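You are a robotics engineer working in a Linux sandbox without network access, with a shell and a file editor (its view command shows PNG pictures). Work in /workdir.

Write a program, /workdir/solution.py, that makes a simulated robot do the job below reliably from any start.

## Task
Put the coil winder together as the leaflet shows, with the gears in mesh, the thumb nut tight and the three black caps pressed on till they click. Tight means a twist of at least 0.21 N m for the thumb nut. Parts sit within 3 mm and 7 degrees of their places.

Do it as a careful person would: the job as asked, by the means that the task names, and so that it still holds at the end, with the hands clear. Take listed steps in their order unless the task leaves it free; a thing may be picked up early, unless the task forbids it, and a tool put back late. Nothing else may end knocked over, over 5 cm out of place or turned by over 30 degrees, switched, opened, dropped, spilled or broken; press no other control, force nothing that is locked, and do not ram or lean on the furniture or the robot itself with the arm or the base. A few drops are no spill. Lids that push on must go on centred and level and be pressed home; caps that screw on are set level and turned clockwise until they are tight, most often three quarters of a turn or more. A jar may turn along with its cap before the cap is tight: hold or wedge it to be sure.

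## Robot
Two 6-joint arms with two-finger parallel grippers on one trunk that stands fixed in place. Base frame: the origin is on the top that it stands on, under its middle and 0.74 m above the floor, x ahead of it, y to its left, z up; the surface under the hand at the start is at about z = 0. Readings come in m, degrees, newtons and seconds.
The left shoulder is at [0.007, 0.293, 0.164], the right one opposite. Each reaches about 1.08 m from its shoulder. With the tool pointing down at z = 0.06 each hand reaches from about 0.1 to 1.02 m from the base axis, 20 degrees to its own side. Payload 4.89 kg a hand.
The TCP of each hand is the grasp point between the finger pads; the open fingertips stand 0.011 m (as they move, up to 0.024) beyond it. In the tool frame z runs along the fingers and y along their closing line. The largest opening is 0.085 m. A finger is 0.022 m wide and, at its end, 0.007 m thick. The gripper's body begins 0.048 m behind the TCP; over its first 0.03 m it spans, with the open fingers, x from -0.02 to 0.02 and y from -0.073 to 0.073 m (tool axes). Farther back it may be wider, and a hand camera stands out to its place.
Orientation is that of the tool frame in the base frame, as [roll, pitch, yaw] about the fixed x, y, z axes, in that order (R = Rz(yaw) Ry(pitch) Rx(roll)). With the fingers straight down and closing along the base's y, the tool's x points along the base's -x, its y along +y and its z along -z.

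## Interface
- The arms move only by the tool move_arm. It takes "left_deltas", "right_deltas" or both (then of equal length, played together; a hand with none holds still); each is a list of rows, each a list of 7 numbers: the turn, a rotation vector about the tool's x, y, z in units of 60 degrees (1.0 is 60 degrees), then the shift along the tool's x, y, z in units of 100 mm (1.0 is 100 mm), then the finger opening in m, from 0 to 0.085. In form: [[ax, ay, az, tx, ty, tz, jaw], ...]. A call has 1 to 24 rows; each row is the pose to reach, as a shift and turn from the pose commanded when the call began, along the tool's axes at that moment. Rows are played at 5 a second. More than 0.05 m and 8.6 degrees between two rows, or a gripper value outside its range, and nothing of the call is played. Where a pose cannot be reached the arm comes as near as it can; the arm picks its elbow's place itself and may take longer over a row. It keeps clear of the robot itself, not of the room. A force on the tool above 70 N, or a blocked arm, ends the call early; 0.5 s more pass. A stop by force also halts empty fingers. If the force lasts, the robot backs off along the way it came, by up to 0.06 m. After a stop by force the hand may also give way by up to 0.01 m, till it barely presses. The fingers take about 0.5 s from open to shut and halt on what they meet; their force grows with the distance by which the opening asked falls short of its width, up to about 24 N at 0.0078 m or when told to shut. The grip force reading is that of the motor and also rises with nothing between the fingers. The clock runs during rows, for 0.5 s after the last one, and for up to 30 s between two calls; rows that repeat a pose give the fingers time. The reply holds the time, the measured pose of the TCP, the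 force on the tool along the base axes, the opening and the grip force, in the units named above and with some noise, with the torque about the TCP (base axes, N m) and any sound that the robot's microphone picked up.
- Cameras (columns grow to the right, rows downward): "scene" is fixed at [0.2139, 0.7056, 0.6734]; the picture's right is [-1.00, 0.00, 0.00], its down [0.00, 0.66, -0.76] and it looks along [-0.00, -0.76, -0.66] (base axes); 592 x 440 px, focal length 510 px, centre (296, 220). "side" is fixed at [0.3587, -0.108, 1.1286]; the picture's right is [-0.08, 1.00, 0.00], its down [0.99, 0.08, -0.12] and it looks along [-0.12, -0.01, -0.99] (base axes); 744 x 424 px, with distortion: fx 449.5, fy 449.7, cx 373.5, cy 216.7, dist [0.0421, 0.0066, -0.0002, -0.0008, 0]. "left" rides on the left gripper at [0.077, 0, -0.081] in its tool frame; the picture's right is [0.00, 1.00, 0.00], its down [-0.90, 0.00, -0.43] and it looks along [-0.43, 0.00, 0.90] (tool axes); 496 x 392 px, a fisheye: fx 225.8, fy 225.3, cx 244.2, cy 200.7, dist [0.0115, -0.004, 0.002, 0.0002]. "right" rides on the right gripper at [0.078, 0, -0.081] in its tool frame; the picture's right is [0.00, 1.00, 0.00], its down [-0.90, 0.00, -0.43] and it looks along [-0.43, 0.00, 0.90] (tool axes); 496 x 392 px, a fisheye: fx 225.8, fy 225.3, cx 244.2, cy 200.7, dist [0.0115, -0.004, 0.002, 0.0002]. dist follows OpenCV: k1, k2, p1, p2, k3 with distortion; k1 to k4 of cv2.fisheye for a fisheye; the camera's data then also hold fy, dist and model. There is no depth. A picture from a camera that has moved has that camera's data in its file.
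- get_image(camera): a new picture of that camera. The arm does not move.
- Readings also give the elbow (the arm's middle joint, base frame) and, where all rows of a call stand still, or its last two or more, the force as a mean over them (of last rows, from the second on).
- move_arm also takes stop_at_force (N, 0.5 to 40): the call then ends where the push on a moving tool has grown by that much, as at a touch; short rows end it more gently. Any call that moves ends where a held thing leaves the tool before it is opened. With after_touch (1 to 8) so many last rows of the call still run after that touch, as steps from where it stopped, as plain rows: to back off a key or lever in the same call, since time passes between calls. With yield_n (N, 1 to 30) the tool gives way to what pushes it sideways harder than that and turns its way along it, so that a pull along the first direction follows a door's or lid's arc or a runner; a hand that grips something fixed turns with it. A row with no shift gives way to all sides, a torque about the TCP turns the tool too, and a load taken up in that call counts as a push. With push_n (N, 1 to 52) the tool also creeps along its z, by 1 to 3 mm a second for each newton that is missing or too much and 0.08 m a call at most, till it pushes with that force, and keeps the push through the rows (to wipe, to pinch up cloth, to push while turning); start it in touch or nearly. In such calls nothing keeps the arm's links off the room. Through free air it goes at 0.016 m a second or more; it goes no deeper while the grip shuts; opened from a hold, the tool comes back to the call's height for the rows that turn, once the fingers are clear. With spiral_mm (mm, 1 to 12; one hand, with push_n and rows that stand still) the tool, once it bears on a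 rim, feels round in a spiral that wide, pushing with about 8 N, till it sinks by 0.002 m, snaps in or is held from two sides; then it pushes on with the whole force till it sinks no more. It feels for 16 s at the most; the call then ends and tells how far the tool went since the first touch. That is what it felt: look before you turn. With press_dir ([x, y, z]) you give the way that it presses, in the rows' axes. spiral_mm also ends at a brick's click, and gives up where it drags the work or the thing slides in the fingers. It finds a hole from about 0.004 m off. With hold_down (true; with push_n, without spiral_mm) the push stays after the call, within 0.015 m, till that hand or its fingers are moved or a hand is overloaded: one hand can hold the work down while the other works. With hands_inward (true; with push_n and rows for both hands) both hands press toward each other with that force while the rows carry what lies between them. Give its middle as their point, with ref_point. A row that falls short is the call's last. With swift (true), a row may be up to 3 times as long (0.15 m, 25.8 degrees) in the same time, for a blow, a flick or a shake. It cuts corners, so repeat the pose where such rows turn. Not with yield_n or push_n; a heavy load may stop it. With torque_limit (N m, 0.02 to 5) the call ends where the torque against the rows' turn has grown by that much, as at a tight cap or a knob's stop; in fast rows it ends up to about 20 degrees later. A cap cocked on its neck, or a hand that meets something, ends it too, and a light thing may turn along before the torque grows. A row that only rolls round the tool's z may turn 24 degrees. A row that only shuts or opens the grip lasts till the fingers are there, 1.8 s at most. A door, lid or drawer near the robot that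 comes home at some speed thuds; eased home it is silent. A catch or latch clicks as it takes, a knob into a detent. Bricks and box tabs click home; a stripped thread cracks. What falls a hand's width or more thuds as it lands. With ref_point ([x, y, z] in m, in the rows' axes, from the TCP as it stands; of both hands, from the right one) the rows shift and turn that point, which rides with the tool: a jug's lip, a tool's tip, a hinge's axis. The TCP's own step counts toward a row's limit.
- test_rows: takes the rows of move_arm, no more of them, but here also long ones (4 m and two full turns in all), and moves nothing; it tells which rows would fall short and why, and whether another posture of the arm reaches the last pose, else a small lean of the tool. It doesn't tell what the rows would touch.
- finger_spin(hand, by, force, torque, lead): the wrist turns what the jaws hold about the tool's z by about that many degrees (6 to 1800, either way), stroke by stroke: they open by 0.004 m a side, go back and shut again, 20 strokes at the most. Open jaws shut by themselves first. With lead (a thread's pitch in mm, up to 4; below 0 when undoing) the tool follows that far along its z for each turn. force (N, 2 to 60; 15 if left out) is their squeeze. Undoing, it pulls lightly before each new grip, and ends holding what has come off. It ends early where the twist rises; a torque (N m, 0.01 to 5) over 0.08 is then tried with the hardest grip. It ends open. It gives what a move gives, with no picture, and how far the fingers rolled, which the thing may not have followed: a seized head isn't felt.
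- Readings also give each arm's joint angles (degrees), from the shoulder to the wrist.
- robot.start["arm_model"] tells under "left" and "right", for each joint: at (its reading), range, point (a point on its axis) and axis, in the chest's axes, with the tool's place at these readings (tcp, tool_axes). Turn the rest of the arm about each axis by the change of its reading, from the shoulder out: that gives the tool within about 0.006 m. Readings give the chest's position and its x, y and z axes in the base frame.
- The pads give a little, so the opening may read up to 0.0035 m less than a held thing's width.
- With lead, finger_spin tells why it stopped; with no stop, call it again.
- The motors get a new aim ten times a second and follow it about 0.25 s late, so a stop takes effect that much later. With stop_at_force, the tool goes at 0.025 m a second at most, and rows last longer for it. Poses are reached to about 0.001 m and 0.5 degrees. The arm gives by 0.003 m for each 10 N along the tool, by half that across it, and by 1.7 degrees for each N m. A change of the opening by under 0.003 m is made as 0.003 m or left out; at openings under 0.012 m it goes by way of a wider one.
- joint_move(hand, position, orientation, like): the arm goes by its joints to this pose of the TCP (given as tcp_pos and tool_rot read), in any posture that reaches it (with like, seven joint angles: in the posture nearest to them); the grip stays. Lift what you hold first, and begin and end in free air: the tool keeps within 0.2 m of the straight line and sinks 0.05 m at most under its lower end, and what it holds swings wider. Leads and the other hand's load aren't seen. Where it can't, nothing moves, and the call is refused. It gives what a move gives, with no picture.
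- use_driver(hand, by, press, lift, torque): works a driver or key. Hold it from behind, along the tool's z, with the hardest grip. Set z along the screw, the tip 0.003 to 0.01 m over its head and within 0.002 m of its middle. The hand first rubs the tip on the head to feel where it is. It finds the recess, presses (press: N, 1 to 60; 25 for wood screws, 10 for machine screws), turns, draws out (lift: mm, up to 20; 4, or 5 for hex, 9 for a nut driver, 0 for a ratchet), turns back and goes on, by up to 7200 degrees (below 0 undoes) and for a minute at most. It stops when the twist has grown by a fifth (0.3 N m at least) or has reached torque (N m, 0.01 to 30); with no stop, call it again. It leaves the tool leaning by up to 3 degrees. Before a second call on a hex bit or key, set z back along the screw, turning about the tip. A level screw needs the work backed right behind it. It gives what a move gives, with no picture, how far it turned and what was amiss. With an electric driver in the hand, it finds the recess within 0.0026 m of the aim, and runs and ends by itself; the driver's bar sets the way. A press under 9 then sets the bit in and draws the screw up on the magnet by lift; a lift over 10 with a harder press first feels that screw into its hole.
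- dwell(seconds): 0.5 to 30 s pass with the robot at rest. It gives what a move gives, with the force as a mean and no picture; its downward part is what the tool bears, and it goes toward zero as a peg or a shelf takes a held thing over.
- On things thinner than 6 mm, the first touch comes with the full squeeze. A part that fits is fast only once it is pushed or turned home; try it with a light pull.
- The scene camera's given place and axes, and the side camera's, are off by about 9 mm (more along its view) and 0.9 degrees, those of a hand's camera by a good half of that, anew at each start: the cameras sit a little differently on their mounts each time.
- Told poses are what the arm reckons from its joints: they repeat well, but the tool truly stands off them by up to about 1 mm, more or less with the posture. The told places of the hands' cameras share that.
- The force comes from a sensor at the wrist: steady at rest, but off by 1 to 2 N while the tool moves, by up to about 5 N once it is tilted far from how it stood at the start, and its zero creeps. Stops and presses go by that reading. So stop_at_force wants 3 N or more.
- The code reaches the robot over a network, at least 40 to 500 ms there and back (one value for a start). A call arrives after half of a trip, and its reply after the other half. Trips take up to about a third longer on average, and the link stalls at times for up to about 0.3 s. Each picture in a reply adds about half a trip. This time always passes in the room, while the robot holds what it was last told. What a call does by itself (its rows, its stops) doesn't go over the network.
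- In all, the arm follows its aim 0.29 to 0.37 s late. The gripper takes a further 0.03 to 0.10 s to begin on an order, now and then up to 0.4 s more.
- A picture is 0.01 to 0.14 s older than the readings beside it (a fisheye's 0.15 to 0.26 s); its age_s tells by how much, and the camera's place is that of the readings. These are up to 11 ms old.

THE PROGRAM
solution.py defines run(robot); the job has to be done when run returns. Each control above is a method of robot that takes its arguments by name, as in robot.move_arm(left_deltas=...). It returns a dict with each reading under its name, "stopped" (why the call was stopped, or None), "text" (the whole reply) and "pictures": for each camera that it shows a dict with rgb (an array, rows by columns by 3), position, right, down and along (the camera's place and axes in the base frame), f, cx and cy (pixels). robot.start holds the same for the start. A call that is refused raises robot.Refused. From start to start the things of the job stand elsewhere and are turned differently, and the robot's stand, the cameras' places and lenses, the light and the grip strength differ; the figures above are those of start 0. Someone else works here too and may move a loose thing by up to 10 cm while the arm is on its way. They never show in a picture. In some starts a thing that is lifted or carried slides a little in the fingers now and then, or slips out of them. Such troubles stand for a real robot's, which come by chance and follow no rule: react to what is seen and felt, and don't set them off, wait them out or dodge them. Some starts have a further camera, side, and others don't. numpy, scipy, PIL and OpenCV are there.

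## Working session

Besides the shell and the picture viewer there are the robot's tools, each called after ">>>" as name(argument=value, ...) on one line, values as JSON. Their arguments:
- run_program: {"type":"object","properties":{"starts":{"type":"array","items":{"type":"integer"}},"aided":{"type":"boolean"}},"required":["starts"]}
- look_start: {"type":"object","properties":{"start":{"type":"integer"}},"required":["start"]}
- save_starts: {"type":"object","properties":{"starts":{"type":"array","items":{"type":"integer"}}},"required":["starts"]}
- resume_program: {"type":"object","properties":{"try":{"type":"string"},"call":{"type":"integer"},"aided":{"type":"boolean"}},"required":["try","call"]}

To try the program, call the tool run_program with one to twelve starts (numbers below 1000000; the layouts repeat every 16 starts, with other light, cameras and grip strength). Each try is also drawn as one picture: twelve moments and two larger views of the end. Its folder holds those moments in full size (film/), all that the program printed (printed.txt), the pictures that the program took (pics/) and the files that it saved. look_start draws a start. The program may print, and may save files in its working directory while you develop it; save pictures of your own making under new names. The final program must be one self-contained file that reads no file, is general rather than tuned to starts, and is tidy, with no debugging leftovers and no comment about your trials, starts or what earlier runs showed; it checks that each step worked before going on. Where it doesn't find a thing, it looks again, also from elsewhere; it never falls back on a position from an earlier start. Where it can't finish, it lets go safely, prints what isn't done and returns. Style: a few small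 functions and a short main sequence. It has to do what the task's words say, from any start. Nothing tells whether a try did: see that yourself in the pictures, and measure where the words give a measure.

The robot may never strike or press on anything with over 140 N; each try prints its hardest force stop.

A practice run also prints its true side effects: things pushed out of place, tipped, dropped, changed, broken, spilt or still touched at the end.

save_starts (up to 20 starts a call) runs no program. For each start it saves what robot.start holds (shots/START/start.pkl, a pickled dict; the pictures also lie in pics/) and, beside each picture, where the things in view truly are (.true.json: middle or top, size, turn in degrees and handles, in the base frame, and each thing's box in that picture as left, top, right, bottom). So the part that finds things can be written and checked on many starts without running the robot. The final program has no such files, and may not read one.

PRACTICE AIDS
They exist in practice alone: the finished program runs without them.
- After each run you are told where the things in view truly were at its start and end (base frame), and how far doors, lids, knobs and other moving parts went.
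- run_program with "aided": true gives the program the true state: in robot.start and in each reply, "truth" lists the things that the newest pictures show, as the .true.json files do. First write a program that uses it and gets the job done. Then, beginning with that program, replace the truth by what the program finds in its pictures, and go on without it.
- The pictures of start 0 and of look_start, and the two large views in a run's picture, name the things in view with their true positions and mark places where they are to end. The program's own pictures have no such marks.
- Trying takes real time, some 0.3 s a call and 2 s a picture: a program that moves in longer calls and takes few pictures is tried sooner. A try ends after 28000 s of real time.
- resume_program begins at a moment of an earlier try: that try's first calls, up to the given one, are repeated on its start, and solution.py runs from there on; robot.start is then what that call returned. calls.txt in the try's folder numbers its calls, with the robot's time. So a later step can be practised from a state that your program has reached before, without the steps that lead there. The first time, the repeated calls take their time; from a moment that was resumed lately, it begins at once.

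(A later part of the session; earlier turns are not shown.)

>>> run_program(starts=[315,314,219,316,317,318,319,320,321,322], aided=true)

```text
start 315: the program ran to its end; ended at 989 s after 462 calls; force stops 1, the hardest at 70 N; side effects: none; picture: runs/039_start315/film.png
truly, at the start (base frame, m): brake pad middle [0.2, 0.368, 0.008], turned -75.0 degrees; brake pad middle [0.368, 0.318, 0.008], turned -75.0 degrees; wire spool middle [0.342, 0.399, 0.024], turned -75.0 degrees; pressure plate middle [0.295, 0.299, 0.008], turned -75.0 degrees; guide pulley middle [0.222, 0.281, 0.011], turned -75.0 degrees; chuck pinion middle [0.41, -0.206, 0.022], turned -112.0 degrees; idler gear middle [0.381, -0.291, 0.014], turned -112.0 degrees; crank gear middle [0.51, -0.333, 0.023], turned -112.0 degrees; winding mandrel middle [0.443, -0.015, 0.032], turned -56.0 degrees; thumb nut middle [0.268, 0.385, 0.012], turned -75.0 degrees; push cap middle [0.477, -0.228, 0.011], turned -112.0 degrees; push cap middle [0.452, -0.277, 0.011], turned -112.0 degrees; push cap middle [0.537, -0.253, 0.011], turned -112.0 degrees; small carton middle [0.707, 0.46, 0.045], turned -84.0 degrees; leaflet middle [0.634, 0.139, 0.133], turned -84.0 degrees; mandrel holder middle [0.443, -0.015, 0.009], turned -56.0 degrees
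truly, at the end (base frame, m): brake pad middle [0.327, 0.128, 0.066], turned 157.0 degrees; brake pad middle [0.327, 0.128, 0.018], turned 32.0 degrees; wire spool middle [0.328, 0.128, 0.042], turned 18.0 degrees; pressure plate middle [0.327, 0.128, 0.073], turned 44.0 degrees; guide pulley middle [0.305, 0.066, 0.042], turned 12.0 degrees; chuck pinion middle [0.327, 0.014, 0.034], turned -47.0 degrees; idler gear middle [0.327, -0.016, 0.026], turned -25.0 degrees; crank gear middle [0.327, -0.061, 0.035], turned -89.0 degrees; winding mandrel middle [0.327, 0.014, 0.065], turned -13.0 degrees; thumb nut middle [0.327, 0.128, 0.085], turned -171.0 degrees; push cap middle [0.305, 0.066, 0.057], turned -48.0 degrees; push cap middle [0.327, -0.061, 0.044], turned -42.0 degrees; push cap middle [0.327, -0.016, 0.044], turned -69.0 degrees; spool parts tray middle [0.284, 0.343, 0.008], turned -75.0 degrees; gear tray middle [0.461, -0.281, 0.008], turned -112.0 degrees; leaflet middle [0.634, 0.139, 0.133], turned -84.0 degrees

start 314: the program ran to its end; ended at 1101 s after 616 calls; force stops 0; side effects: none; picture: runs/039_start314/film.png
truly, at the start (base frame, m): brake pad middle [0.204, 0.423, 0.008], turned -76.0 degrees; brake pad middle [0.372, 0.374, 0.008], turned -76.0 degrees; wire spool middle [0.346, 0.455, 0.024], turned -76.0 degrees; pressure plate middle [0.299, 0.355, 0.008], turned -76.0 degrees; guide pulley middle [0.226, 0.336, 0.011], turned -76.0 degrees; chuck pinion middle [0.139, -0.184, 0.022], turned -93.0 degrees; idler gear middle [0.138, -0.274, 0.014], turned -93.0 degrees; crank gear middle [0.274, -0.272, 0.023], turned -93.0 degrees; winding mandrel middle [0.38, -0.08, 0.032], turned -96.0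 degrees; thumb nut middle [0.272, 0.441, 0.012], turned -76.0 degrees; push cap middle [0.209, -0.183, 0.011], turned -93.0 degrees; push cap middle [0.201, -0.238, 0.011], turned -93.0 degrees; push cap middle [0.274, -0.187, 0.011], turned -93.0 degrees; leaflet middle [0.579, 0.048, 0.133], turned -93.0 degrees; mandrel holder middle [0.38, -0.08, 0.009], turned -96.0 degrees; large unit middle [0.352, 0.935, 0.047], turned -30.0 degrees
truly, at the end (base frame, m): brake pad middle [0.277, 0.178, 0.065], turned 75.0 degrees; brake pad middle [0.277, 0.178, 0.018], turned 22.0 degrees; wire spool middle [0.277, 0.178, 0.041], turned 8.0 degrees; pressure plate middle [0.277, 0.179, 0.073], turned 58.0 degrees; guide pulley middle [0.255, 0.116, 0.042], turned 113.0 degrees; chuck pinion middle [0.277, 0.064, 0.034], turned -107.0 degrees; idler gear middle [0.277, 0.034, 0.026], turned -5.0 degrees; crank gear middle [0.277, -0.011, 0.035], turned -89.0 degrees; winding mandrel middle [0.277, 0.064, 0.065], turned -52.0 degrees; thumb nut middle [0.277, 0.178, 0.085], turned -174.0 degrees; push cap middle [0.277, -0.011, 0.044], turned -68.0 degrees; push cap middle [0.255, 0.116, 0.057], turned -34.0 degrees; push cap middle [0.277, 0.034, 0.044], turned -70.0 degrees; spool parts tray middle [0.288, 0.398, 0.008], turned -76.0 degrees; gear tray middle [0.211, -0.238, 0.008], turned -93.0 degrees; mandrel holder middle [0.38, -0.08, 0.009], turned -96.0 degrees

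start 219: the program ran to its end; ended at 913 s after 469 calls; force stops 0; side effects: none; picture: runs/039_start219/film.png
truly, at the start (base frame, m): brake pad middle [0.2, 0.368, 0.008], turned -75.0 degrees; brake pad middle [0.368, 0.318, 0.008], turned -75.0 degrees; wire spool middle [0.342, 0.399, 0.024], turned -75.0 degrees; pressure plate middle [0.295, 0.299, 0.008], turned -75.0 degrees; guide pulley middle [0.222, 0.281, 0.011], turned -75.0 degrees; chuck pinion middle [0.41, -0.206, 0.022], turned -112.0 degrees; idler gear middle [0.381, -0.291, 0.014], turned -112.0 degrees; crank gear middle [0.51, -0.333, 0.023], turned -112.0 degrees; winding mandrel middle [0.443, -0.015, 0.032], turned -56.0 degrees; thumb nut middle [0.268, 0.385, 0.012], turned -75.0 degrees; push cap middle [0.477, -0.228, 0.011], turned -112.0 degrees; push cap middle [0.452, -0.277, 0.011], turned -112.0 degrees; push cap middle [0.537, -0.253, 0.011], turned -112.0 degrees; leaflet middle [0.634, 0.139, 0.133], turned -84.0 degrees; mandrel holder middle [0.443, -0.015, 0.009], turned -56.0 degrees; spool parts tray middle [0.284, 0.343, 0.008], turned -75.0 degrees
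truly, at the end (base frame, m): brake pad middle [0.327, 0.128, 0.018], turned -43.0 degrees; brake pad middle [0.327, 0.128, 0.065], turned 36.0 degrees; wire spool middle [0.327, 0.128, 0.041], turned 15.0 degrees; pressure plate middle [0.327, 0.128, 0.073], turned 42.0 degrees; guide pulley middle [0.305, 0.066, 0.042], turned 11.0 degrees; chuck pinion middle [0.327, 0.014, 0.034], turned -47.0 degrees; idler gear middle [0.327, -0.016, 0.026], turned -26.0 degrees; crank gear middle [0.327, -0.061, 0.035], turned -89.0 degrees; winding mandrel middle [0.327, 0.014, 0.065], turned -13.0 degrees; thumb nut middle [0.327, 0.128, 0.085], turned 145.0 degrees; push cap middle [0.327, -0.016, 0.044], turned -47.0 degrees; push cap middle [0.305, 0.066, 0.057], turned -43.0 degrees; push cap middle [0.327, -0.061, 0.044], turned -42.0 degrees; spool parts tray middle [0.284, 0.343, 0.008], turned -75.0 degrees; gear tray middle [0.461, -0.281, 0.008], turned -112.0 degrees; leaflet middle [0.634, 0.139, 0.133], turned -84.0 degrees

start 316: the program ran to its end; ended at 1202 s after 513 calls; force stops 0; side effects: none; picture: runs/039_start316/film.png
truly, at the start (base frame, m): brake pad middle [0.226, 0.324, 0.008], turned -82.0 degrees; brake pad middle [0.387, 0.257, 0.008], turned -82.0 degrees; wire spool middle [0.37, 0.34, 0.024], turned -82.0 degrees; pressure plate middle [0.313, 0.246, 0.008], turned -82.0 degrees; guide pulley middle [0.239, 0.235, 0.011], turned -82.0 degrees; chuck pinion middle [0.243, -0.323, 0.022], turned -64.0 degrees; idler gear middle [0.286, -0.402, 0.014], turned -64.0 degrees; crank gear middle [0.404, -0.335, 0.023], turned -64.0 degrees; winding mandrel middle [0.427, -0.048, 0.032], turned -97.0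 degrees; thumb nut middle [0.295, 0.334, 0.012], turned -82.0 degrees; push cap middle [0.304, -0.289, 0.011], turned -64.0 degrees; push cap middle [0.323, -0.34, 0.011], turned -64.0 degrees; push cap middle [0.362, -0.261, 0.011], turned -64.0 degrees; leaflet middle [0.608, 0.088, 0.133], turned -88.0 degrees; mandrel holder middle [0.427, -0.048, 0.009], turned -97.0 degrees; small carton middle [0.657, 0.41, 0.045], turned -84.0 degrees
truly, at the end (base frame, m): brake pad middle [0.277, 0.078, 0.018], turned 1.0 degrees; brake pad middle [0.277, 0.078, 0.065], turned 36.0 degrees; wire spool middle [0.278, 0.078, 0.041], turned 23.0 degrees; pressure plate middle [0.277, 0.078, 0.073], turned 44.0 degrees; guide pulley middle [0.255, 0.016, 0.042], turned 67.0 degrees; chuck pinion middle [0.277, -0.036, 0.034], turned 21.0 degrees; idler gear middle [0.277, -0.066, 0.026], turned 23.0 degrees; crank gear middle [0.277, -0.111, 0.035], turned -90.0 degrees; winding mandrel middle [0.278, -0.036, 0.065], turned -51.0 degrees; thumb nut middle [0.277, 0.078, 0.085], turned -135.0 degrees; push cap middle [0.277, -0.111, 0.044], turned -25.0 degrees; push cap middle [0.277, -0.066, 0.044], turned 21.0 degrees; push cap middle [0.255, 0.016, 0.057], turned -3.0 degrees; gear tray middle [0.332, -0.336, 0.008], turned -64.0 degrees; spool parts tray middle [0.307, 0.29, 0.008], turned -82.0 degrees; mandrel holder middle [0.427, -0.048, 0.009], turned -97.0 degrees

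start 317: the program ran to its end; ended at 963 s after 470 calls; force stops 0; side effects: none; picture: runs/039_start317/film.png
truly, at the start (base frame, m): brake pad middle [0.352, 0.403, 0.008], turned -101.0 degrees; brake pad middle [0.481, 0.286, 0.008], turned -101.0 degrees; wire spool middle [0.493, 0.37, 0.024], turned -101.0 degrees; pressure plate middle [0.408, 0.3, 0.008], turned -101.0 degrees; guide pulley middle [0.334, 0.315, 0.011], turned -101.0 degrees; chuck pinion middle [0.235, -0.266, 0.022], turned -94.0 degrees; idler gear middle [0.233, -0.356, 0.014], turned -94.0 degrees; crank gear middle [0.369, -0.356, 0.023], turned -94.0 degrees; winding mandrel middle [0.489, -0.07, 0.032], turned -100.0 degrees; thumb nut middle [0.42, 0.389, 0.012], turned -101.0 degrees; push cap middle [0.305, -0.266, 0.011], turned -94.0 degrees; push cap middle [0.296, -0.321, 0.011], turned -94.0 degrees; push cap middle [0.37, -0.271, 0.011], turned -94.0 degrees; leaflet middle [0.657, -0.013, 0.133], turned -92.0 degrees; mandrel holder middle [0.488, -0.07, 0.009], turned -100.0 degrees; spool parts tray middle [0.417, 0.344, 0.008], turned -101.0 degrees
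truly, at the end (base frame, m): brake pad middle [0.327, 0.128, 0.018], turned -10.0 degrees; brake pad middle [0.326, 0.128, 0.065], turned 10.0 degrees; wire spool middle [0.326, 0.128, 0.041], turned -3.0 degrees; pressure plate middle [0.327, 0.128, 0.073], turned 10.0 degrees; guide pulley middle [0.305, 0.066, 0.042], turned 10.0 degrees; chuck pinion middle [0.327, 0.014, 0.034], turned -81.0 degrees; idler gear middle [0.327, -0.016, 0.026], turned -103.0 degrees; crank gear middle [0.327, -0.061, 0.035], turned -90.0 degrees; winding mandrel middle [0.327, 0.014, 0.065], turned -49.0 degrees; thumb nut middle [0.327, 0.128, 0.085], turned 178.0 degrees; push cap middle [0.327, -0.061, 0.044], turned -35.0 degrees; push cap middle [0.327, -0.017, 0.044], turned -68.0 degrees; push cap middle [0.305, 0.066, 0.057], turned -21.0 degrees; spool parts tray middle [0.417, 0.344, 0.008], turned -101.0 degrees; gear tray middle [0.306, -0.322, 0.008], turned -94.0 degrees; mandrel holder middle [0.488, -0.07, 0.009], turned -100.0 degrees
thumb nut: it is not tight

start 318: the program ran to its end; ended at 929 s after 460 calls; force stops 0; side effects: none; picture: runs/039_start318/film.png
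truly, at the start (base frame, m): brake pad middle [0.277, 0.361, 0.008], turned -82.0 degrees; brake pad middle [0.438, 0.294, 0.008], turned -82.0 degrees; wire spool middle [0.421, 0.377, 0.024], turned -82.0 degrees; pressure plate middle [0.364, 0.283, 0.008], turned -82.0 degrees; guide pulley middle [0.29, 0.272, 0.011], turned -82.0 degrees; chuck pinion middle [0.231, -0.266, 0.022], turned -63.0 degrees; idler gear middle [0.276, -0.345, 0.014], turned -63.0 degrees; crank gear middle [0.392, -0.275, 0.023], turned -63.0 degrees; winding mandrel middle [0.451, -0.042, 0.032], turned -82.0 degrees; thumb nut middle [0.346, 0.371, 0.012], turned -82.0 degrees; push cap middle [0.292, -0.231, 0.011], turned -63.0 degrees; push cap middle [0.312, -0.282, 0.011], turned -63.0 degrees; push cap middle [0.35, -0.201, 0.011], turned -63.0 degrees; small carton middle [0.707, 0.46, 0.045], turned -84.0 degrees; leaflet middle [0.629, 0.099, 0.133], turned -84.0 degrees; mandrel holder middle [0.451, -0.042, 0.009], turned -82.0 degrees
truly, at the end (base frame, m): brake pad middle [0.327, 0.128, 0.018], turned 165.0 degrees; brake pad middle [0.327, 0.128, 0.065], turned 26.0 degrees; wire spool middle [0.327, 0.128, 0.041], turned 15.0 degrees; pressure plate middle [0.327, 0.128, 0.073], turned 32.0 degrees; guide pulley middle [0.305, 0.066, 0.042], turned 42.0 degrees; chuck pinion middle [0.327, 0.014, 0.034], turned -13.0 degrees; idler gear middle [0.327, -0.016, 0.026], turned 6.0 degrees; crank gear middle [0.327, -0.061, 0.035], turned -93.0 degrees; winding mandrel middle [0.327, 0.014, 0.065], turned -36.0 degrees; thumb nut middle [0.327, 0.128, 0.085], turned -157.0 degrees; push cap middle [0.327, -0.017, 0.044], turned -20.0 degrees; push cap middle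 [0.305, 0.066, 0.057], turned -2.0 degrees; push cap middle [0.327, -0.061, 0.044], turned -21.0 degrees; spool parts tray middle [0.357, 0.328, 0.008], turned -82.0 degrees; gear tray middle [0.321, -0.277, 0.008], turned -63.0 degrees; mandrel holder middle [0.451, -0.042, 0.009], turned -82.0 degrees

start 319: the program ran to its end; ended at 1216 s after 550 calls; force stops 0; side effects: none; picture: runs/039_start319/film.png
truly, at the start (base frame, m): brake pad middle [0.268, 0.453, 0.008], turned -123.0 degrees; brake pad middle [0.345, 0.296, 0.008], turned -123.0 degrees; wire spool middle [0.387, 0.369, 0.024], turned -123.0 degrees; pressure plate middle [0.282, 0.337, 0.008], turned -123.0 degrees; guide pulley middle [0.219, 0.378, 0.011], turned -123.0 degrees; chuck pinion middle [0.209, -0.276, 0.022], turned -83.0 degrees; idler gear middle [0.225, -0.365, 0.014], turned -83.0 degrees; crank gear middle [0.358, -0.338, 0.023], turned -83.0 degrees; winding mandrel middle [0.447, -0.066, 0.032], turned -113.0 degrees; thumb nut middle [0.327, 0.415, 0.012], turned -123.0 degrees; push cap middle [0.277, -0.263, 0.011], turned -83.0 degrees; push cap middle [0.279, -0.318, 0.011], turned -83.0 degrees; push cap middle [0.342, -0.254, 0.011], turned -83.0 degrees; small carton middle [0.707, 0.46, 0.045], turned -84.0 degrees; spool parts tray middle [0.307, 0.374, 0.008], turned -123.0 degrees; mandrel holder middle [0.447, -0.066, 0.009], turned -113.0 degrees
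truly, at the end (base frame, m): brake pad middle [0.328, 0.128, 0.065], turned -88.0 degrees; brake pad middle [0.327, 0.128, 0.018], turned -9.0 degrees; wire spool middle [0.327, 0.128, 0.041], turned -21.0 degrees; pressure plate middle [0.327, 0.128, 0.073], turned -58.0 degrees; guide pulley middle [0.305, 0.066, 0.042], turned 88.0 degrees; chuck pinion middle [0.327, 0.014, 0.034], turned -19.0 degrees; idler gear middle [0.327, -0.017, 0.026], turned -24.0 degrees; crank gear middle [0.327, -0.061, 0.035], turned -89.0 degrees; winding mandrel middle [0.327, 0.015, 0.065], turned -66.0 degrees; thumb nut middle [0.327, 0.128, 0.085], turned 116.0 degrees; push cap middle [0.327, -0.017, 0.044], turned -25.0 degrees; push cap middle [0.305, 0.066, 0.057], turned -46.0 degrees; push cap middle [0.327, -0.061, 0.044], turned -23.0 degrees; spool parts tray middle [0.307, 0.374, 0.008], turned -123.0 degrees; gear tray middle [0.289, -0.316, 0.008], turned -83.0 degrees; mandrel holder middle [0.447, -0.066, 0.009], turned -113.0 degrees

start 320: the program ran to its end; ended at 1279 s after 609 calls; force stops 0; side effects: none; picture: runs/039_start320/film.png
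truly, at the start (base frame, m): brake pad middle [0.166, 0.198, 0.008], turned -72.0 degrees; brake pad middle [0.336, 0.158, 0.008], turned -72.0 degrees; wire spool middle [0.305, 0.237, 0.024], turned -72.0 degrees; pressure plate middle [0.265, 0.135, 0.008], turned -72.0 degrees; guide pulley middle [0.193, 0.112, 0.011], turned -72.0 degrees; chuck pinion middle [0.21, -0.358, 0.022], turned -83.0 degrees; idler gear middle [0.225, -0.447, 0.014], turned -83.0 degrees; crank gear middle [0.358, -0.422, 0.023], turned -83.0 degrees; winding mandrel middle [0.464, -0.144, 0.032], turned -94.0 degrees; thumb nut middle [0.232, 0.219, 0.012], turned -72.0 degrees; push cap middle [0.279, -0.345, 0.011], turned -83.0 degrees; push cap middle [0.28, -0.401, 0.011], turned -83.0 degrees; push cap middle [0.343, -0.338, 0.011], turned -83.0 degrees; leaflet middle [0.64, -0.053, 0.133], turned -97.0 degrees; small carton middle [0.707, 0.36, 0.045], turned -84.0 degrees; gear tray middle [0.29, -0.399, 0.008], turned -83.0 degrees
truly, at the end (base frame, m): brake pad middle [0.327, 0.028, 0.018], turned 4.0 degrees; brake pad middle [0.327, 0.028, 0.065], turned 61.0 degrees; wire spool middle [0.327, 0.028, 0.042], turned 54.0 degrees; pressure plate middle [0.327, 0.028, 0.073], turned 63.0 degrees; guide pulley middle [0.305, -0.034, 0.042], turned 100.0 degrees; chuck pinion middle [0.327, -0.086, 0.034], turned -130.0 degrees; idler gear middle [0.327, -0.117, 0.026], turned -136.0 degrees; crank gear middle [0.327, -0.161, 0.035], turned -91.0 degrees; winding mandrel middle [0.327, -0.085, 0.065], turned -40.0 degrees; thumb nut middle [0.327, 0.028, 0.085], turned -168.0 degrees; push cap middle [0.305, -0.034, 0.057], turned -57.0 degrees; push cap middle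 [0.327, -0.161, 0.044], turned -68.0 degrees; push cap middle [0.327, -0.117, 0.044], turned -23.0 degrees; gear tray middle [0.29, -0.399, 0.008], turned -83.0 degrees; mandrel holder middle [0.464, -0.144, 0.009], turned -94.0 degrees; spool parts tray middle [0.251, 0.178, 0.008], turned -72.0 degrees
pressure plate: it is not in the hand

start 321: the program ran to its end; ended at 1091 s after 493 calls; force stops 0; side effects: none; picture: runs/039_start321/film.png
truly, at the start (base frame, m): brake pad middle [0.236, 0.361, 0.008], turned -59.0 degrees; brake pad middle [0.411, 0.362, 0.008], turned -59.0 degrees; wire spool middle [0.363, 0.432, 0.024], turned -59.0 degrees; pressure plate middle [0.347, 0.323, 0.008], turned -59.0 degrees; guide pulley middle [0.283, 0.284, 0.011], turned -59.0 degrees; chuck pinion middle [0.243, -0.249, 0.022], turned -80.0 degrees; idler gear middle [0.265, -0.336, 0.014], turned -80.0 degrees; crank gear middle [0.396, -0.302, 0.023], turned -80.0 degrees; winding mandrel middle [0.47, -0.026, 0.032], turned -87.0 degrees; thumb nut middle [0.296, 0.397, 0.012], turned -59.0 degrees; push cap middle [0.311, -0.231, 0.011], turned -80.0 degrees; push cap middle [0.316, -0.286, 0.011], turned -80.0 degrees; push cap middle [0.375, -0.219, 0.011], turned -80.0 degrees; spool parts tray middle [0.324, 0.361, 0.008], turned -59.0 degrees; leaflet middle [0.636, 0.129, 0.133], turned -84.0 degrees; small carton middle [0.707, 0.46, 0.045], turned -84.0 degrees
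truly, at the end (base frame, m): brake pad middle [0.327, 0.128, 0.018], turned 8.0 degrees; brake pad middle [0.327, 0.128, 0.065], turned 42.0 degrees; wire spool middle [0.327, 0.129, 0.041], turned 29.0 degrees; pressure plate middle [0.327, 0.128, 0.073], turned 49.0 degrees; guide pulley middle [0.305, 0.066, 0.042], turned 63.0 degrees; chuck pinion middle [0.327, 0.014, 0.034], turned -57.0 degrees; idler gear middle [0.327, -0.017, 0.026], turned -60.0 degrees; crank gear middle [0.327, -0.061, 0.035], turned -90.0 degrees; winding mandrel middle [0.327, 0.014, 0.065], turned -42.0 degrees; thumb nut middle [0.327, 0.128, 0.085], turned 138.0 degrees; push cap middle [0.327, -0.016, 0.044], turned -25.0 degrees; push cap middle [0.305, 0.066, 0.057], turned -23.0 degrees; push cap middle [0.327, -0.061, 0.044], turned -22.0 degrees; gear tray middle [0.326, -0.284, 0.008], turned -80.0 degrees; spool parts tray middle [0.324, 0.361, 0.008], turned -59.0 degrees; leaflet middle [0.636, 0.129, 0.133], turned -84.0 degrees
thumb nut: it is not tight

start 322: the program ran to its end; ended at 1142 s after 500 calls; force stops 0; side effects: none; picture: runs/039_start322/film.png
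truly, at the start (base frame, m): brake pad middle [0.248, 0.35, 0.008], turned -91.0 degrees; brake pad middle [0.396, 0.256, 0.008], turned -91.0 degrees; wire spool middle [0.393, 0.341, 0.024], turned -91.0 degrees; pressure plate middle [0.321, 0.258, 0.008], turned -91.0 degrees; guide pulley middle [0.246, 0.26, 0.011], turned -91.0 degrees; chuck pinion middle [0.241, -0.242, 0.022], turned -92.0 degrees; idler gear middle [0.244, -0.332, 0.014], turned -92.0 degrees; crank gear middle [0.379, -0.326, 0.023], turned -92.0 degrees; winding mandrel middle [0.433, -0.121, 0.032], turned -92.0 degrees; thumb nut middle [0.318, 0.348, 0.012], turned -91.0 degrees; push cap middle [0.311, -0.239, 0.011], turned -92.0 degrees; push cap middle [0.305, -0.294, 0.011], turned -92.0 degrees; push cap middle [0.376, -0.241, 0.011], turned -92.0 degrees; leaflet middle [0.618, -0.077, 0.133], turned -89.0 degrees; mandrel holder middle [0.433, -0.121, 0.009], turned -92.0 degrees; small carton middle [0.657, 0.41, 0.045], turned -84.0 degrees
truly, at the end (base frame, m): brake pad middle [0.277, 0.078, 0.018], turned 117.0 degrees; brake pad middle [0.277, 0.078, 0.065], turned 21.0 degrees; wire spool middle [0.277, 0.078, 0.041], turned 17.0 degrees; pressure plate middle [0.277, 0.078, 0.073], turned 31.0 degrees; guide pulley middle [0.255, 0.016, 0.042], turned 80.0 degrees; chuck pinion middle [0.277, -0.036, 0.034], turned -141.0 degrees; idler gear middle [0.277, -0.066, 0.026], turned -83.0 degrees; crank gear middle [0.277, -0.111, 0.035], turned -90.0 degrees; winding mandrel middle [0.277, -0.036, 0.065], turned -41.0 degrees; thumb nut middle [0.277, 0.078, 0.085], turned -163.0 degrees; push cap middle [0.277, -0.111, 0.044], turned -34.0 degrees; push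 cap middle [0.277, -0.067, 0.044], turned -23.0 degrees; push cap middle [0.255, 0.016, 0.057], turned -24.0 degrees; spool parts tray middle [0.322, 0.303, 0.008], turned -91.0 degrees; gear tray middle [0.315, -0.294, 0.008], turned -92.0 degrees; mandrel holder middle [0.433, -0.122, 0.009], turned -92.0 degrees
```

```bash
cd /workdir/runs; for r in 039*; do echo "== $r g=$(awk '/^# STEP/{p=$3} /grip<close_on/ && p=="thumb" {match($0,/g=[0-9.]+/); g=substr($0,RSTART+2,RLENGTH-2)} END{print g}' $r/log.txt)"; grep -E "finger_spin|TROUBLE|thumb nut \[" $r/log.txt | sed -E "s/spin<[a-z<>]+ finger_spin//; s/'force': 24, //; s/, 'lead': 1.5//; s/ y=.* F=/ F=/; s/ Tz=.*fingers//; s/the twist at the wrist rose to the//; s/.*(thumb nut \[[^;]*).*/\1/" | cut -c1-160 | grep -v "1800.*strokes: [67]$" | tail -9; done; grep -B3 -A3 -E "passed its|70 N" 039_start315/log.txt | cut -c1-330
```

```text
== 039_start219 g=34.4
thumb nut [425, 199, 8] yaw -142.0 tilt 0
thumb nut [327, 128, 93] yaw -17.0 tilt 0
214 l 490s {'by': 1800, 'torque': 0.28} p=[327.  127.9 106.1] F=[0.2, -0.4, 0.4] rolled: 273.0 strokes: 4 stopped:  torque asked for
216 l 504s {'by': 240, 'torque': 0.4} p=[326.9 128.  105.9] F=[0.6, 0.9, 0.1] rolled: 8.0 strokes: 2 stopped:  torque asked for
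thumb nut [327, 128, 85] yaw 145.0 tilt 0
== 039_start314 g=43.3
thumb nut [377, 251, 8] yaw -96.0 tilt 0
thumb nut [277, 178, 93] yaw 21.0 tilt 0
237 l 511s {'by': 1800, 'torque': 0.28} p=[276.7 177.5 101.7] F=[-1.1, 0.7, 0.0] rolled: 203.0 strokes: 4 stopped:  torque asked for
239 l 525s {'by': 240, 'torque': 0.4} p=[276.6 177.4 101.6] F=[-1.0, 0.5, 0.5] rolled: 38.0 strokes: 2 stopped:  torque asked for
thumb nut [277, 178, 85] yaw -174.0 tilt 0
== 039_start315 g=21.8
thumb nut [425, 199, 8] yaw -141.0 tilt 0
thumb nut [327, 128, 93] yaw -18.0 tilt 0
213 l 524s {'by': 1800, 'torque': 0.28} p=[327.6 128.1 102.7] F=[-0.4, 0.6, -0.4] rolled: 224.0 strokes: 4 stopped:  torque asked for
215 l 548s {'by': 240, 'torque': 0.4} p=[326.9 128.4 101.4] F=[-0.4, 0.9, -0.3] rolled: 240.0 strokes: 3
217 l 562s {'by': 120, 'torque': 0.28} p=[327.2 127.9 101.5] F=[-0.5, 0.2, -0.1] rolled: 0.0 strokes: 2 stopped:  torque asked for
thumb nut [327, 128, 85] yaw -171.0 tilt 0
== 039_start316 g=21.8
thumb nut [400, 125, 8] yaw -76.0 tilt 0
thumb nut [277, 78, 93] yaw 54.0 tilt 0
214 l 603s {'by': 1800, 'torque': 0.28} p=[277.1  77.9 104.2] F=[-0.7, -0.3, -0.2] rolled: 361.0 strokes: 8 stopped:  torque asked for
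216 l 633s {'by': 240, 'torque': 0.4} p=[277.3  78.4 102.1] F=[-0.5, -0.6, -0.1] rolled: 240.0 strokes: 4
218 l 647s {'by': 120, 'torque': 0.28} p=[277.2  77.1 102.1] F=[-0.6, -0.5, 0.2] rolled: 1.0 strokes: 2 stopped:  torque asked for
thumb nut [277, 78, 85] yaw -135.0 tilt 0
== 039_start317 g=21.9
thumb nut [327, 128, 93] yaw -6.0 tilt 0
158 l 403s {'by': 1800, 'torque': 0.28} p=[326.7 128.2 105.3] F=[0.0, -0.1, 0.5] rolled: 233.0 strokes: 4 stopped:  torque asked for
160 l 424s {'by': 240, 'torque': 0.4} p=[326.7 128.2 104.5] F=[0.2, 0.0, 0.1] rolled: 240.0 strokes: 3
162 l 451s {'by': 120, 'torque': 0.28} p=[326.8 128.  103.7] F=[0.0, -0.2, 0.1] rolled: 120.0 strokes: 4
# TROUBLE thumb nut it is not tight
thumb nut [327, 128, 85] yaw 178.0 tilt 0
173 l 481s {'by': 1800, 'torque': 0.28} p=[326.8 127.2 106.4] F=[0.0, -0.5, -0.4] rolled: 16.0 strokes: 2 stopped:  torque asked for
175 l 493s {'by': 240, 'torque': 0.4} p=[327.1 128.  105.4] F=[0.2, -0.5, 0.3] rolled: 240.0 strokes: 2
177 l 516s {'by': 120, 'torque': 0.28} p=[327.  128.2 104.8] F=[0.1, -0.3, 0.4] rolled: 55.0 strokes: 2 stopped:  torque asked for
== 039_start318 g=31.9
thumb nut [327, 128, 93] yaw 17.0 tilt 0
187 l 466s {'by': 1800, 'torque': 0.28} p=[327.4 127.9 104.3] F=[0.4, 0.3, 0.4] rolled: 249.0 strokes: 4 stopped:  torque asked for
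189 l 479s {'by': 240, 'torque': 0.4} p=[327.1 128.  104.1] F=[0.4, 0.4, 0.7] rolled: 0.0 strokes: 2 stopped:  torque asked for
thumb nut [327, 128, 85] yaw -157.0 tilt 0
== 039_start319 g=41.7
thumb nut [327, 128, 93] yaw -32.0 tilt 0
210 l 551s {'by': 1800, 'torque': 0.28} p=[327.1 128.9 102.3] F=[-0.2, 0.0, -0.2] rolled: 297.0 strokes: 4 stopped:  torque asked for
212 l 565s {'by': 240, 'torque': 0.4} p=[327.1 129.  102.1] F=[0.5, 0.2, -0.5] rolled: 0.0 strokes: 2 stopped:  torque asked for
thumb nut [327, 128, 85] yaw 116.0 tilt 0
== 039_start320 g=34.5
# TROUBLE pressure plate it is not in the hand
thumb nut [400, 325, 8] yaw -112.0 tilt 0
thumb nut [327, 28, 93] yaw -9.0 tilt 0
261 l 639s {'by': 1800, 'torque': 0.28} p=[327.5  28.1 104.9] F=[-0.1, -1.1, 0.6] rolled: 199.0 strokes: 4 stopped:  torque asked for
263 l 653s {'by': 240, 'torque': 0.4} p=[327.4  28.1 105. ] F=[-0.2, -0.5, 0.9] rolled: 5.0 strokes: 2 stopped:  torque asked for
thumb nut [327, 28, 85] yaw -168.0 tilt 0
== 039_start321 g=20.5
thumb nut [327, 128, 93] yaw -11.0 tilt 0
211 l 520s {'by': 1800, 'torque': 0.28} p=[326.8 128.2 101.4] F=[0.1, 0.4, 0.2] rolled: 425.0 strokes: 7 stopped:  torque asked for
213 l 531s {'by': 240, 'torque': 0.4} p=[326.7 128.  100.6] F=[1.1, 0.2, 0.6] rolled: 240.0 strokes: 2
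215 l 560s {'by': 120, 'torque': 0.28} p=[326.7 128.4 100.1] F=[0.7, 0.2, 0.4] rolled: 120.0 strokes: 3
# TROUBLE thumb nut it is not tight
thumb nut [327, 128, 85] yaw 138.0 tilt 0
226 l 625s {'by': 1800, 'torque': 0.28} p=[327.2 128.9 104.5] F=[0.2, 0.3, 0.3] rolled: 422.0 strokes: 5 stopped:  torque asked for
228 l 637s {'by': 240, 'torque': 0.4} p=[325.8 128.  104.2] F=[0.8, 0.4, -0.1] rolled: 240.0 strokes: 2
230 l 658s {'by': 120, 'torque': 0.28} p=[326.7 128.4 103.2] F=[0.3, 0.7, 0.3] rolled: 0.0 strokes: 2 stopped:  torque asked for
== 039_start322 g=24.2
thumb nut [277, 78, 93] yaw 14.0 tilt 0
187 l 523s {'by': 1800, 'torque': 0.28} p=[277.   77.6 103.1] F=[-0.7, 0.0, 1.1] rolled: 233.0 strokes: 4 stopped:  torque asked for
189 l 545s {'by': 240, 'torque': 0.4} p=[277.   77.4 101.9] F=[-0.7, -0.5, 1.1] rolled: 240.0 strokes: 3
191 l 560s {'by': 120, 'torque': 0.28} p=[276.9  77.2 101.9] F=[-0.6, -0.3, 1.3] rolled: 9.0 strokes: 2 stopped:  torque asked for
thumb nut [277, 78, 85] yaw -163.0 tilt 0
148 l 254s travel<carry  p=[326.8 128.8 124.1] y=89.9 t=0.4 F=[-0.3, 0.8, -0.5] Tz=0.01 w=31.2 g=22.0 
149 l 256s touch<lower {'stop_at_force': 4} p=[326.7 128.2 110. ] y=89.9 t=0.4 F=[-0.6, 0.1, -0.7] Tz=-0.01 w=31.2 g=22.6 stopped in row 9 (left hand): FORCE
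# foot 0.0858 seat 0.07
150 l 265s lower<fit {'push_n': 8, 'spiral_mm': 4, 'press_dir': [-0.00523596383141958, 0.003490603566237719, 0.9999801999887297]} p=[327.3 127.2  92.4] y=90.0 t=0.1 F=[-0.9, 0.6, 2.9] Tz=0.01 w=31.2 g=21.1 the left tool went since the first touch: [0.0004, -0.0005, -0.0015]  stopped in row 3 (left hand): the force on the tool pa
# foot 0.0682
151 l 267s grip<release  p=[327.1 127.6  91.5] y=90.0 t=0.1 F=[-0.6, 0.0, -0.3] Tz=0.01 w=45.1 g=0.1 
152 l 268s rise<release  p=[326.9 127.5 151.8] y=90.0 t=0.1 F=[0.0, 0.0, -0.8] Tz=0.0 w=45.1 g=0.0 
```

```bash
cd /workdir/runs; grep -E "^150 " 039_start315/log.txt | cut -c200-700; for r in 028* 03[2349]*; do awk -v r=$r '/^# STEP/{p=$3 $4} /spiral_mm/ {match($0,/spiral_mm.: [0-9]/); s=substr($0,RSTART+12,1); match($0,/F=\[[^]]*\]/); f=substr($0,RSTART,RLENGTH); match($0,/first touch: \[[^]]*\]/); t=substr($0,RSTART+13,RLENGTH-13); match($0,/stopped.*/); w=substr($0,RSTART+28,70); getline; print r, p, s, f, t, $3, w}' $r/log.txt; done | cut -c1-190 | cut -c10- | head -60
```

```text
g=21.1 the left tool went since the first touch: [0.0004, -0.0005, -0.0015]  stopped in row 3 (left hand): the force on the tool passed its limit at 70 N (the readings are from after the stop);  is now the measured one
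100 cap 4 F=[0.7, 0.0, 0.5] [-0.0003, -0.0008, -0.0061] 0.0509 ): it sank and bears again, or is held from two sides;  is now the mea
100 cap 4 F=[1.0, 0.6, 0.6] [-0.0005, -0.0007, -0.0001] 0.0379 ): it sank and bears again, or is held from two sides;  is now the mea
100 cap 4 F=[1.5, -0.2, 0.4] [-0.001, 0.0004, 0.0002] 0.0385 ): it sank and bears again, or is held from two sides;  is now the mea
101 idlergear 4 F=[0.2, -0.9, 0.7] [0.0004, 0.0004, -0.0006] 0.0156 ): it sank and bears again, or is held from two sides;  is now the mea
101 cap 4 F=[0.9, -0.6, 1.7] [-0.0008, -0.0009, 0.0001] 0.0512 ): it sank and bears again, or is held from two sides;  is now the mea
101 cap 4 F=[0.9, -1.3, 1.1] [0.0, -0.0011, -0.0067] 0.0379 ): it sank and bears again, or is held from two sides;  is now the mea
101 cap 4 F=[-0.2, -0.6, 3.3] [-0.0003, -0.0008, -0.0052] 0.0384 ): it sank and bears again, or is held from two sides;  is now the mea
103 idlergear 4 F=[0.8, 0.1, 1.6] [-0.0003, -0.0005, -0.0189] 0.0251 ): it sank and bears again, or is held from two sides;  is now the mea
103 cap 4 F=[0.7, 0.1, 1.4] [-0.0003, -0.0003, -0.0057] 0.0511 ): it sank and bears again, or is held from two sides;  is now the mea
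103 cap 4 F=[0.0, 0.9, 1.1] [0.0001, -0.0011, 0.0001] 0.038 ): it sank and bears again, or is held from two sides;  is now the mea
103 cap 4 F=[0.7, 0.9, 1.2] [-0.0002, -0.0011, 0.0001] 0.0383 ): it sank and bears again, or is held from two sides;  is now the mea
105 brakepad 4 F=[0.3, -0.5, 2.8] [-0.0003, 0.0004, 0.0004] 0.0601 : the held thing left the tool;  is now the measured one
105 guidepulley 4 F=[0.1, -1.0, 0.6] [-0.0009, 0.0003, 0.0] 0.0348 : it sank and bears again, or is held from two sides;  is now the meas
105 chuckpinion 4 F=[-0.3, 0.4, 0.9] [0.0001, 0.0001, -0.0119] 0.0163 ): it sank and bears again, or is held from two sides;  is now the mea
105 crankgear 4 F=[0.6, 1.0, 1.9] [-0.0004, -0.0001, -0.0083] 0.0162 ): it sank and bears again, or is held from two sides;  is now the mea
105 cap 4 F=[0.0, 0.8, 1.8] [-0.0003, -0.0005, -0.0059] 0.0497 ): it sank and bears again, or is held from two sides;  is now the mea
105 cap 4 F=[0.3, 0.7, 1.5] [-0.0004, -0.0015, -0.0065] 0.0384 ): it sank and bears again, or is held from two sides;  is now the mea
105 cap 4 F=[-0.6, 0.6, 1.9] [0.0005, 0.0, -0.0001] 0.0381 ): it sank and bears again, or is held from two sides;  is now the mea
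104 brakepad 4 F=[-2.0, 0.5, 9.8]  0.0158 _n': 8, 'spiral_mm': 4, 'press_dir': [-0.0069812602979615525, 0.001745
104 guidepulley 4 F=[-0.1, -0.1, 0.4] [-0.0004, 0.0002, -0.0216] 0.0353 : it sank and bears again, or is held from two sides;  is now the meas
104 cap 4 F=[-0.6, 0.1, 0.6] [0.0003, -0.001, 0.0002] 0.0513 ): it sank and bears again, or is held from two sides;  is now the mea
104 cap 4 F=[-0.4, -1.0, 1.1] [-0.0003, 0.0008, 0.0] 0.0379 ): it sank and bears again, or is held from two sides;  is now the mea
104 cap 4 F=[-0.7, -0.5, 1.6] [-0.0001, -0.0003, -0.0052] 0.0383 ): it sank and bears again, or is held from two sides;  is now the mea
208 idlergear 4 F=[0.4, -0.6, 0.8] [-0.0005, 0.0, -0.0003] 0.0252 ): it sank and bears again, or is held from two sides;  is now the mea
208 cap 4 F=[1.4, -0.7, -0.1] [-0.0007, -0.0008, 0.0002] 0.0381 ): it sank and bears again, or is held from two sides;  is now the mea
208 cap 4 F=[0.8, -0.7, 1.0] [-0.0008, 0.0, 0.0003] 0.038 ): it sank and bears again, or is held from two sides;  is now the mea
213 spool 4 F=[0.6, 0.4, -1.3] [-0.0009, -0.0008, -0.0056] 0.0148 : it sank and bears again, or is held from two sides;  is now the meas
213 chuckpinion 4 F=[-0.3, -0.1, 0.9] [0.0001, -0.0009, 0.0] 0.016 ): it sank and bears again, or is held from two sides;  is now the mea
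213 cap 4 F=[0.3, -0.5, 1.6] [-0.001, 0.0005, 0.0001] 0.0511 ): it sank and bears again, or is held from two sides;  is now the mea
213 cap 4 F=[-0.1, -0.6, 0.7] [-0.0008, 0.0001, 0.0002] 0.0381 ): it sank and bears again, or is held from two sides;  is now the mea
213 cap 4 F=[0.1, -0.1, 1.3] [-0.0002, -0.001, 0.0002] 0.0384 ): it sank and bears again, or is held from two sides;  is now the mea
219 cap 4 F=[0.5, 0.4, 0.0] [-0.0004, -0.0011, 0.0001] 0.0512 ): it sank and bears again, or is held from two sides;  is now the mea
219 cap 4 F=[0.7, -0.1, 0.7] [-0.0003, -0.0007, -0.0062] 0.0383 ): it sank and bears again, or is held from two sides;  is now the mea
219 cap 4 F=[-0.5, 0.1, 1.4] [-0.0004, -0.0007, -0.0059] 0.0384 ): it sank and bears again, or is held from two sides;  is now the mea
221 guidepulley 4 F=[-0.3, -0.1, 1.2] [-0.0005, -0.0007, 0.0] 0.0351 : it sank and bears again, or is held from two sides;  is now the meas
221 idlergear 4 F=[-0.1, 0.2, 0.1] [0.0006, -0.0004, -0.0001] 0.0157 ): it sank and bears again, or is held from two sides;  is now the mea
221 crankgear 4 F=[-1.2, 15.4, 1.3] [-0.0003, -0.0008, 0.0003] 0.0249 _n': 8, 'spiral_mm': 4, 'press_dir': [0.00523596383141958, 0.003490603
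221 cap 4 F=[-0.7, 0.8, 0.5] [0.0003, -0.0005, 0.0001] 0.0513 ): it sank and bears again, or is held from two sides;  is now the mea
221 cap 4 F=[-0.6, -0.1, 0.7] [-0.0005, -0.0009, -0.006] 0.0384 ): it sank and bears again, or is held from two sides;  is now the mea
221 cap 4 F=[1.1, 0.0, 0.4] [-0.0008, 0.0, 0.0001] 0.038 ): it sank and bears again, or is held from two sides;  is now the mea
231 cap 4 F=[0.8, 0.7, 0.6] [-0.0004, -0.0017, -0.0004] 0.0507 ): it sank and bears again, or is held from two sides;  is now the mea
231 cap 4 F=[-0.6, 0.5, 1.2] [0.0001, -0.0015, -0.0064] 0.0383 ): it sank and bears again, or is held from two sides;  is now the mea
231 cap 4 F=[-0.3, -0.4, 1.9] [-0.0002, -0.0014, -0.0068] 0.0383 ): it sank and bears again, or is held from two sides;  is now the mea
234 idlergear 4 F=[0.1, 1.5, 1.1] [0.0002, -0.0007, -0.0001] 0.016 ): it sank and bears again, or is held from two sides;  is now the mea
234 cap 4 F=[0.3, 2.0, 0.2] [-0.0003, -0.0008, 0.0002] 0.0381 ): it sank and bears again, or is held from two sides;  is now the mea
234 cap 4 F=[0.5, 2.4, 1.2] [-0.0005, -0.0011, 0.0001] 0.0384 ): it sank and bears again, or is held from two sides;  is now the mea
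214 brakepad 4 F=[2.6, 1.1, 9.1] [-0.0006, -0.0009, 0.0004] 0.0603 _n': 8, 'spiral_mm': 4, 'press_dir': [-0.001745328365898309, 0.0017453
214 crankgear 4 F=[0.9, 0.0, -0.4] [-0.0007, 0.0008, -0.0005] 0.0156 ): it sank and bears again, or is held from two sides;  is now the mea
214 cap 4 F=[0.0, -0.7, 0.3] [-0.0007, -0.0006, 0.0001] 0.0379 ): it sank and bears again, or is held from two sides;  is now the mea
214 cap 4 F=[-0.4, 0.2, 0.5] [0.0003, -0.0008, -0.0001] 0.038 ): it sank and bears again, or is held from two sides;  is now the mea
300 idlergear 4 F=[0.2, -0.8, 0.1] [-0.0005, -0.0013, -0.0004] 0.0154 ): it sank and bears again, or is held from two sides;  is now the mea
300 cap 4 F=[-0.9, -0.3, 0.2] [0.0002, -0.0003, -0.0068] 0.0504 ): it sank and bears again, or is held from two sides;  is now the mea
300 cap 4 F=[-0.7, -1.0, 1.8] [0.0001, -0.0006, -0.0049] 0.0389 ): it sank and bears again, or is held from two sides;  is now the mea
300 cap 4 F=[-0.7, -0.3, 0.8] [0.0001, -0.0005, -0.0056] 0.0384 ): it sank and bears again, or is held from two sides;  is now the mea
301 brakepad 4 F=[-1.0, -0.2, 3.5] [-0.0006, 0.0035, 0.0] 0.0594 : it sank and bears again, or is held from two sides;  is now the meas
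301 idlergear 4 F=[0.2, 0.2, 0.2] [-0.0002, -0.0004, -0.0007] 0.0253 ): it sank and bears again, or is held from two sides;  is now the mea
301 crankgear 4 F=[0.1, -0.8, -0.4] [-0.0006, 0.0002, -0.0002] 0.0156 ): it sank and bears again, or is held from two sides;  is now the mea
301 cap 4 F=[0.0, 0.0, 0.5] [-0.0002, -0.0001, -0.0056] 0.0513 ): it sank and bears again, or is held from two sides;  is now the mea
301 cap 4 F=[0.1, 0.3, 0.6] [-0.0005, -0.005, -0.0075] 0.038 ): it sank and bears again, or is held from two sides;  is now the mea
301 cap 4 F=[1.2, -0.2, 0.4] [-0.0009, 0.0002, 0.0002] 0.038 ): it sank and bears again, or is held from two sides;  is now the mea
```

```bash
cd /workdir; cat > solution.py <<'EOF'
def run(robot):
    def rows(angle, jaw, n=3):
        return [[0, 0, angle / 60 * (k + 1) / n, 0, 0, 0, jaw] for k in range(n)]
    def yaw():
        return [x for x in robot.get_image(camera="left").get("truth") or [] if x["name"] == "thumb nut"][0]["yaw"]
    print("zero", robot.dwell(seconds=1)["left_ft_torque"][2], yaw())
    robot.move_arm(left_deltas=rows(0, 0.0, 5))
    for block in range(6):
        readings = [robot.move_arm(left_deltas=rows(1.0, 0.0, 4))["left_ft_torque"][2] for k in range(10)]
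        print(sorted(readings)[::-1], yaw())
    robot.move_arm(left_deltas=rows(0, 0.04))
EOF
```

```text
(no output)
```

>>> resume_program(try="039_start321", call=213, aided=true)

```text
start 321: the program ran to its end; ended at 636 s after 70 calls; force stops 0; side effects: none; picture: runs/040_start321/film.png
truly, at the start (base frame, m): brake pad middle [0.236, 0.361, 0.008], turned -59.0 degrees; brake pad middle [0.411, 0.362, 0.008], turned -59.0 degrees; wire spool middle [0.363, 0.432, 0.024], turned -59.0 degrees; pressure plate middle [0.347, 0.323, 0.008], turned -59.0 degrees; guide pulley middle [0.283, 0.284, 0.011], turned -59.0 degrees; chuck pinion middle [0.243, -0.249, 0.022], turned -80.0 degrees; idler gear middle [0.265, -0.336, 0.014], turned -80.0 degrees; crank gear middle [0.396, -0.302, 0.023], turned -80.0 degrees; winding mandrel middle [0.47, -0.026, 0.032], turned -87.0 degrees; thumb nut middle [0.296, 0.397, 0.012], turned -59.0 degrees; push cap middle [0.311, -0.231, 0.011], turned -80.0 degrees; push cap middle [0.316, -0.286, 0.011], turned -80.0 degrees; push cap middle [0.375, -0.219, 0.011], turned -80.0 degrees; spool parts tray middle [0.324, 0.361, 0.008], turned -59.0 degrees; leaflet middle [0.636, 0.129, 0.133], turned -84.0 degrees; small carton middle [0.707, 0.46, 0.045], turned -84.0 degrees
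truly, at the end (base frame, m): brake pad middle [0.327, 0.128, 0.018], turned 8.0 degrees; brake pad middle [0.327, 0.128, 0.065], turned 42.0 degrees; wire spool middle [0.327, 0.129, 0.041], turned 29.0 degrees; pressure plate middle [0.327, 0.129, 0.073], turned 49.0 degrees; guide pulley middle [0.284, 0.284, 0.011], turned -59.0 degrees; chuck pinion middle [0.243, -0.249, 0.022], turned -80.0 degrees; idler gear middle [0.265, -0.336, 0.014], turned -80.0 degrees; crank gear middle [0.396, -0.302, 0.023], turned -80.0 degrees; winding mandrel middle [0.47, -0.026, 0.032], turned -87.0 degrees; thumb nut middle [0.327, 0.128, 0.085], turned 139.0 degrees; push cap middle [0.311, -0.231, 0.011], turned -80.0 degrees; push cap middle [0.316, -0.286, 0.011], turned -80.0 degrees; push cap middle [0.375, -0.219, 0.011], turned -80.0 degrees; mandrel holder middle [0.47, -0.026, 0.009], turned -87.0 degrees; spool parts tray middle [0.324, 0.361, 0.008], turned -59.0 degrees; gear tray middle [0.326, -0.284, 0.008], turned -80.0 degrees
zero -0.01 138.0
[0.22, 0.22, 0.21, 0.2, 0.2, 0.18, 0.18, 0.13, 0.1, 0.08] 138.0
[0.17, 0.17, 0.16, 0.15, 0.12, 0.09, 0.05, 0.04, 0.03, 0.03] 139.0
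[0.35, 0.34, 0.31, 0.31, 0.28, 0.28, 0.23, 0.18, 0.15, 0.13] 138.0
[0.25, 0.24, 0.24, 0.24, 0.23, 0.23, 0.2, 0.18, 0.17, 0.16] 138.0
[0.15, 0.15, 0.12, 0.11, 0.1, 0.1, 0.09, 0.07, 0.03, 0.03] 138.0
[0.1, 0.08, 0.08, 0.05, 0.05, 0.02, 0.01, 0.01, -0.04, -0.05] 139.0
```

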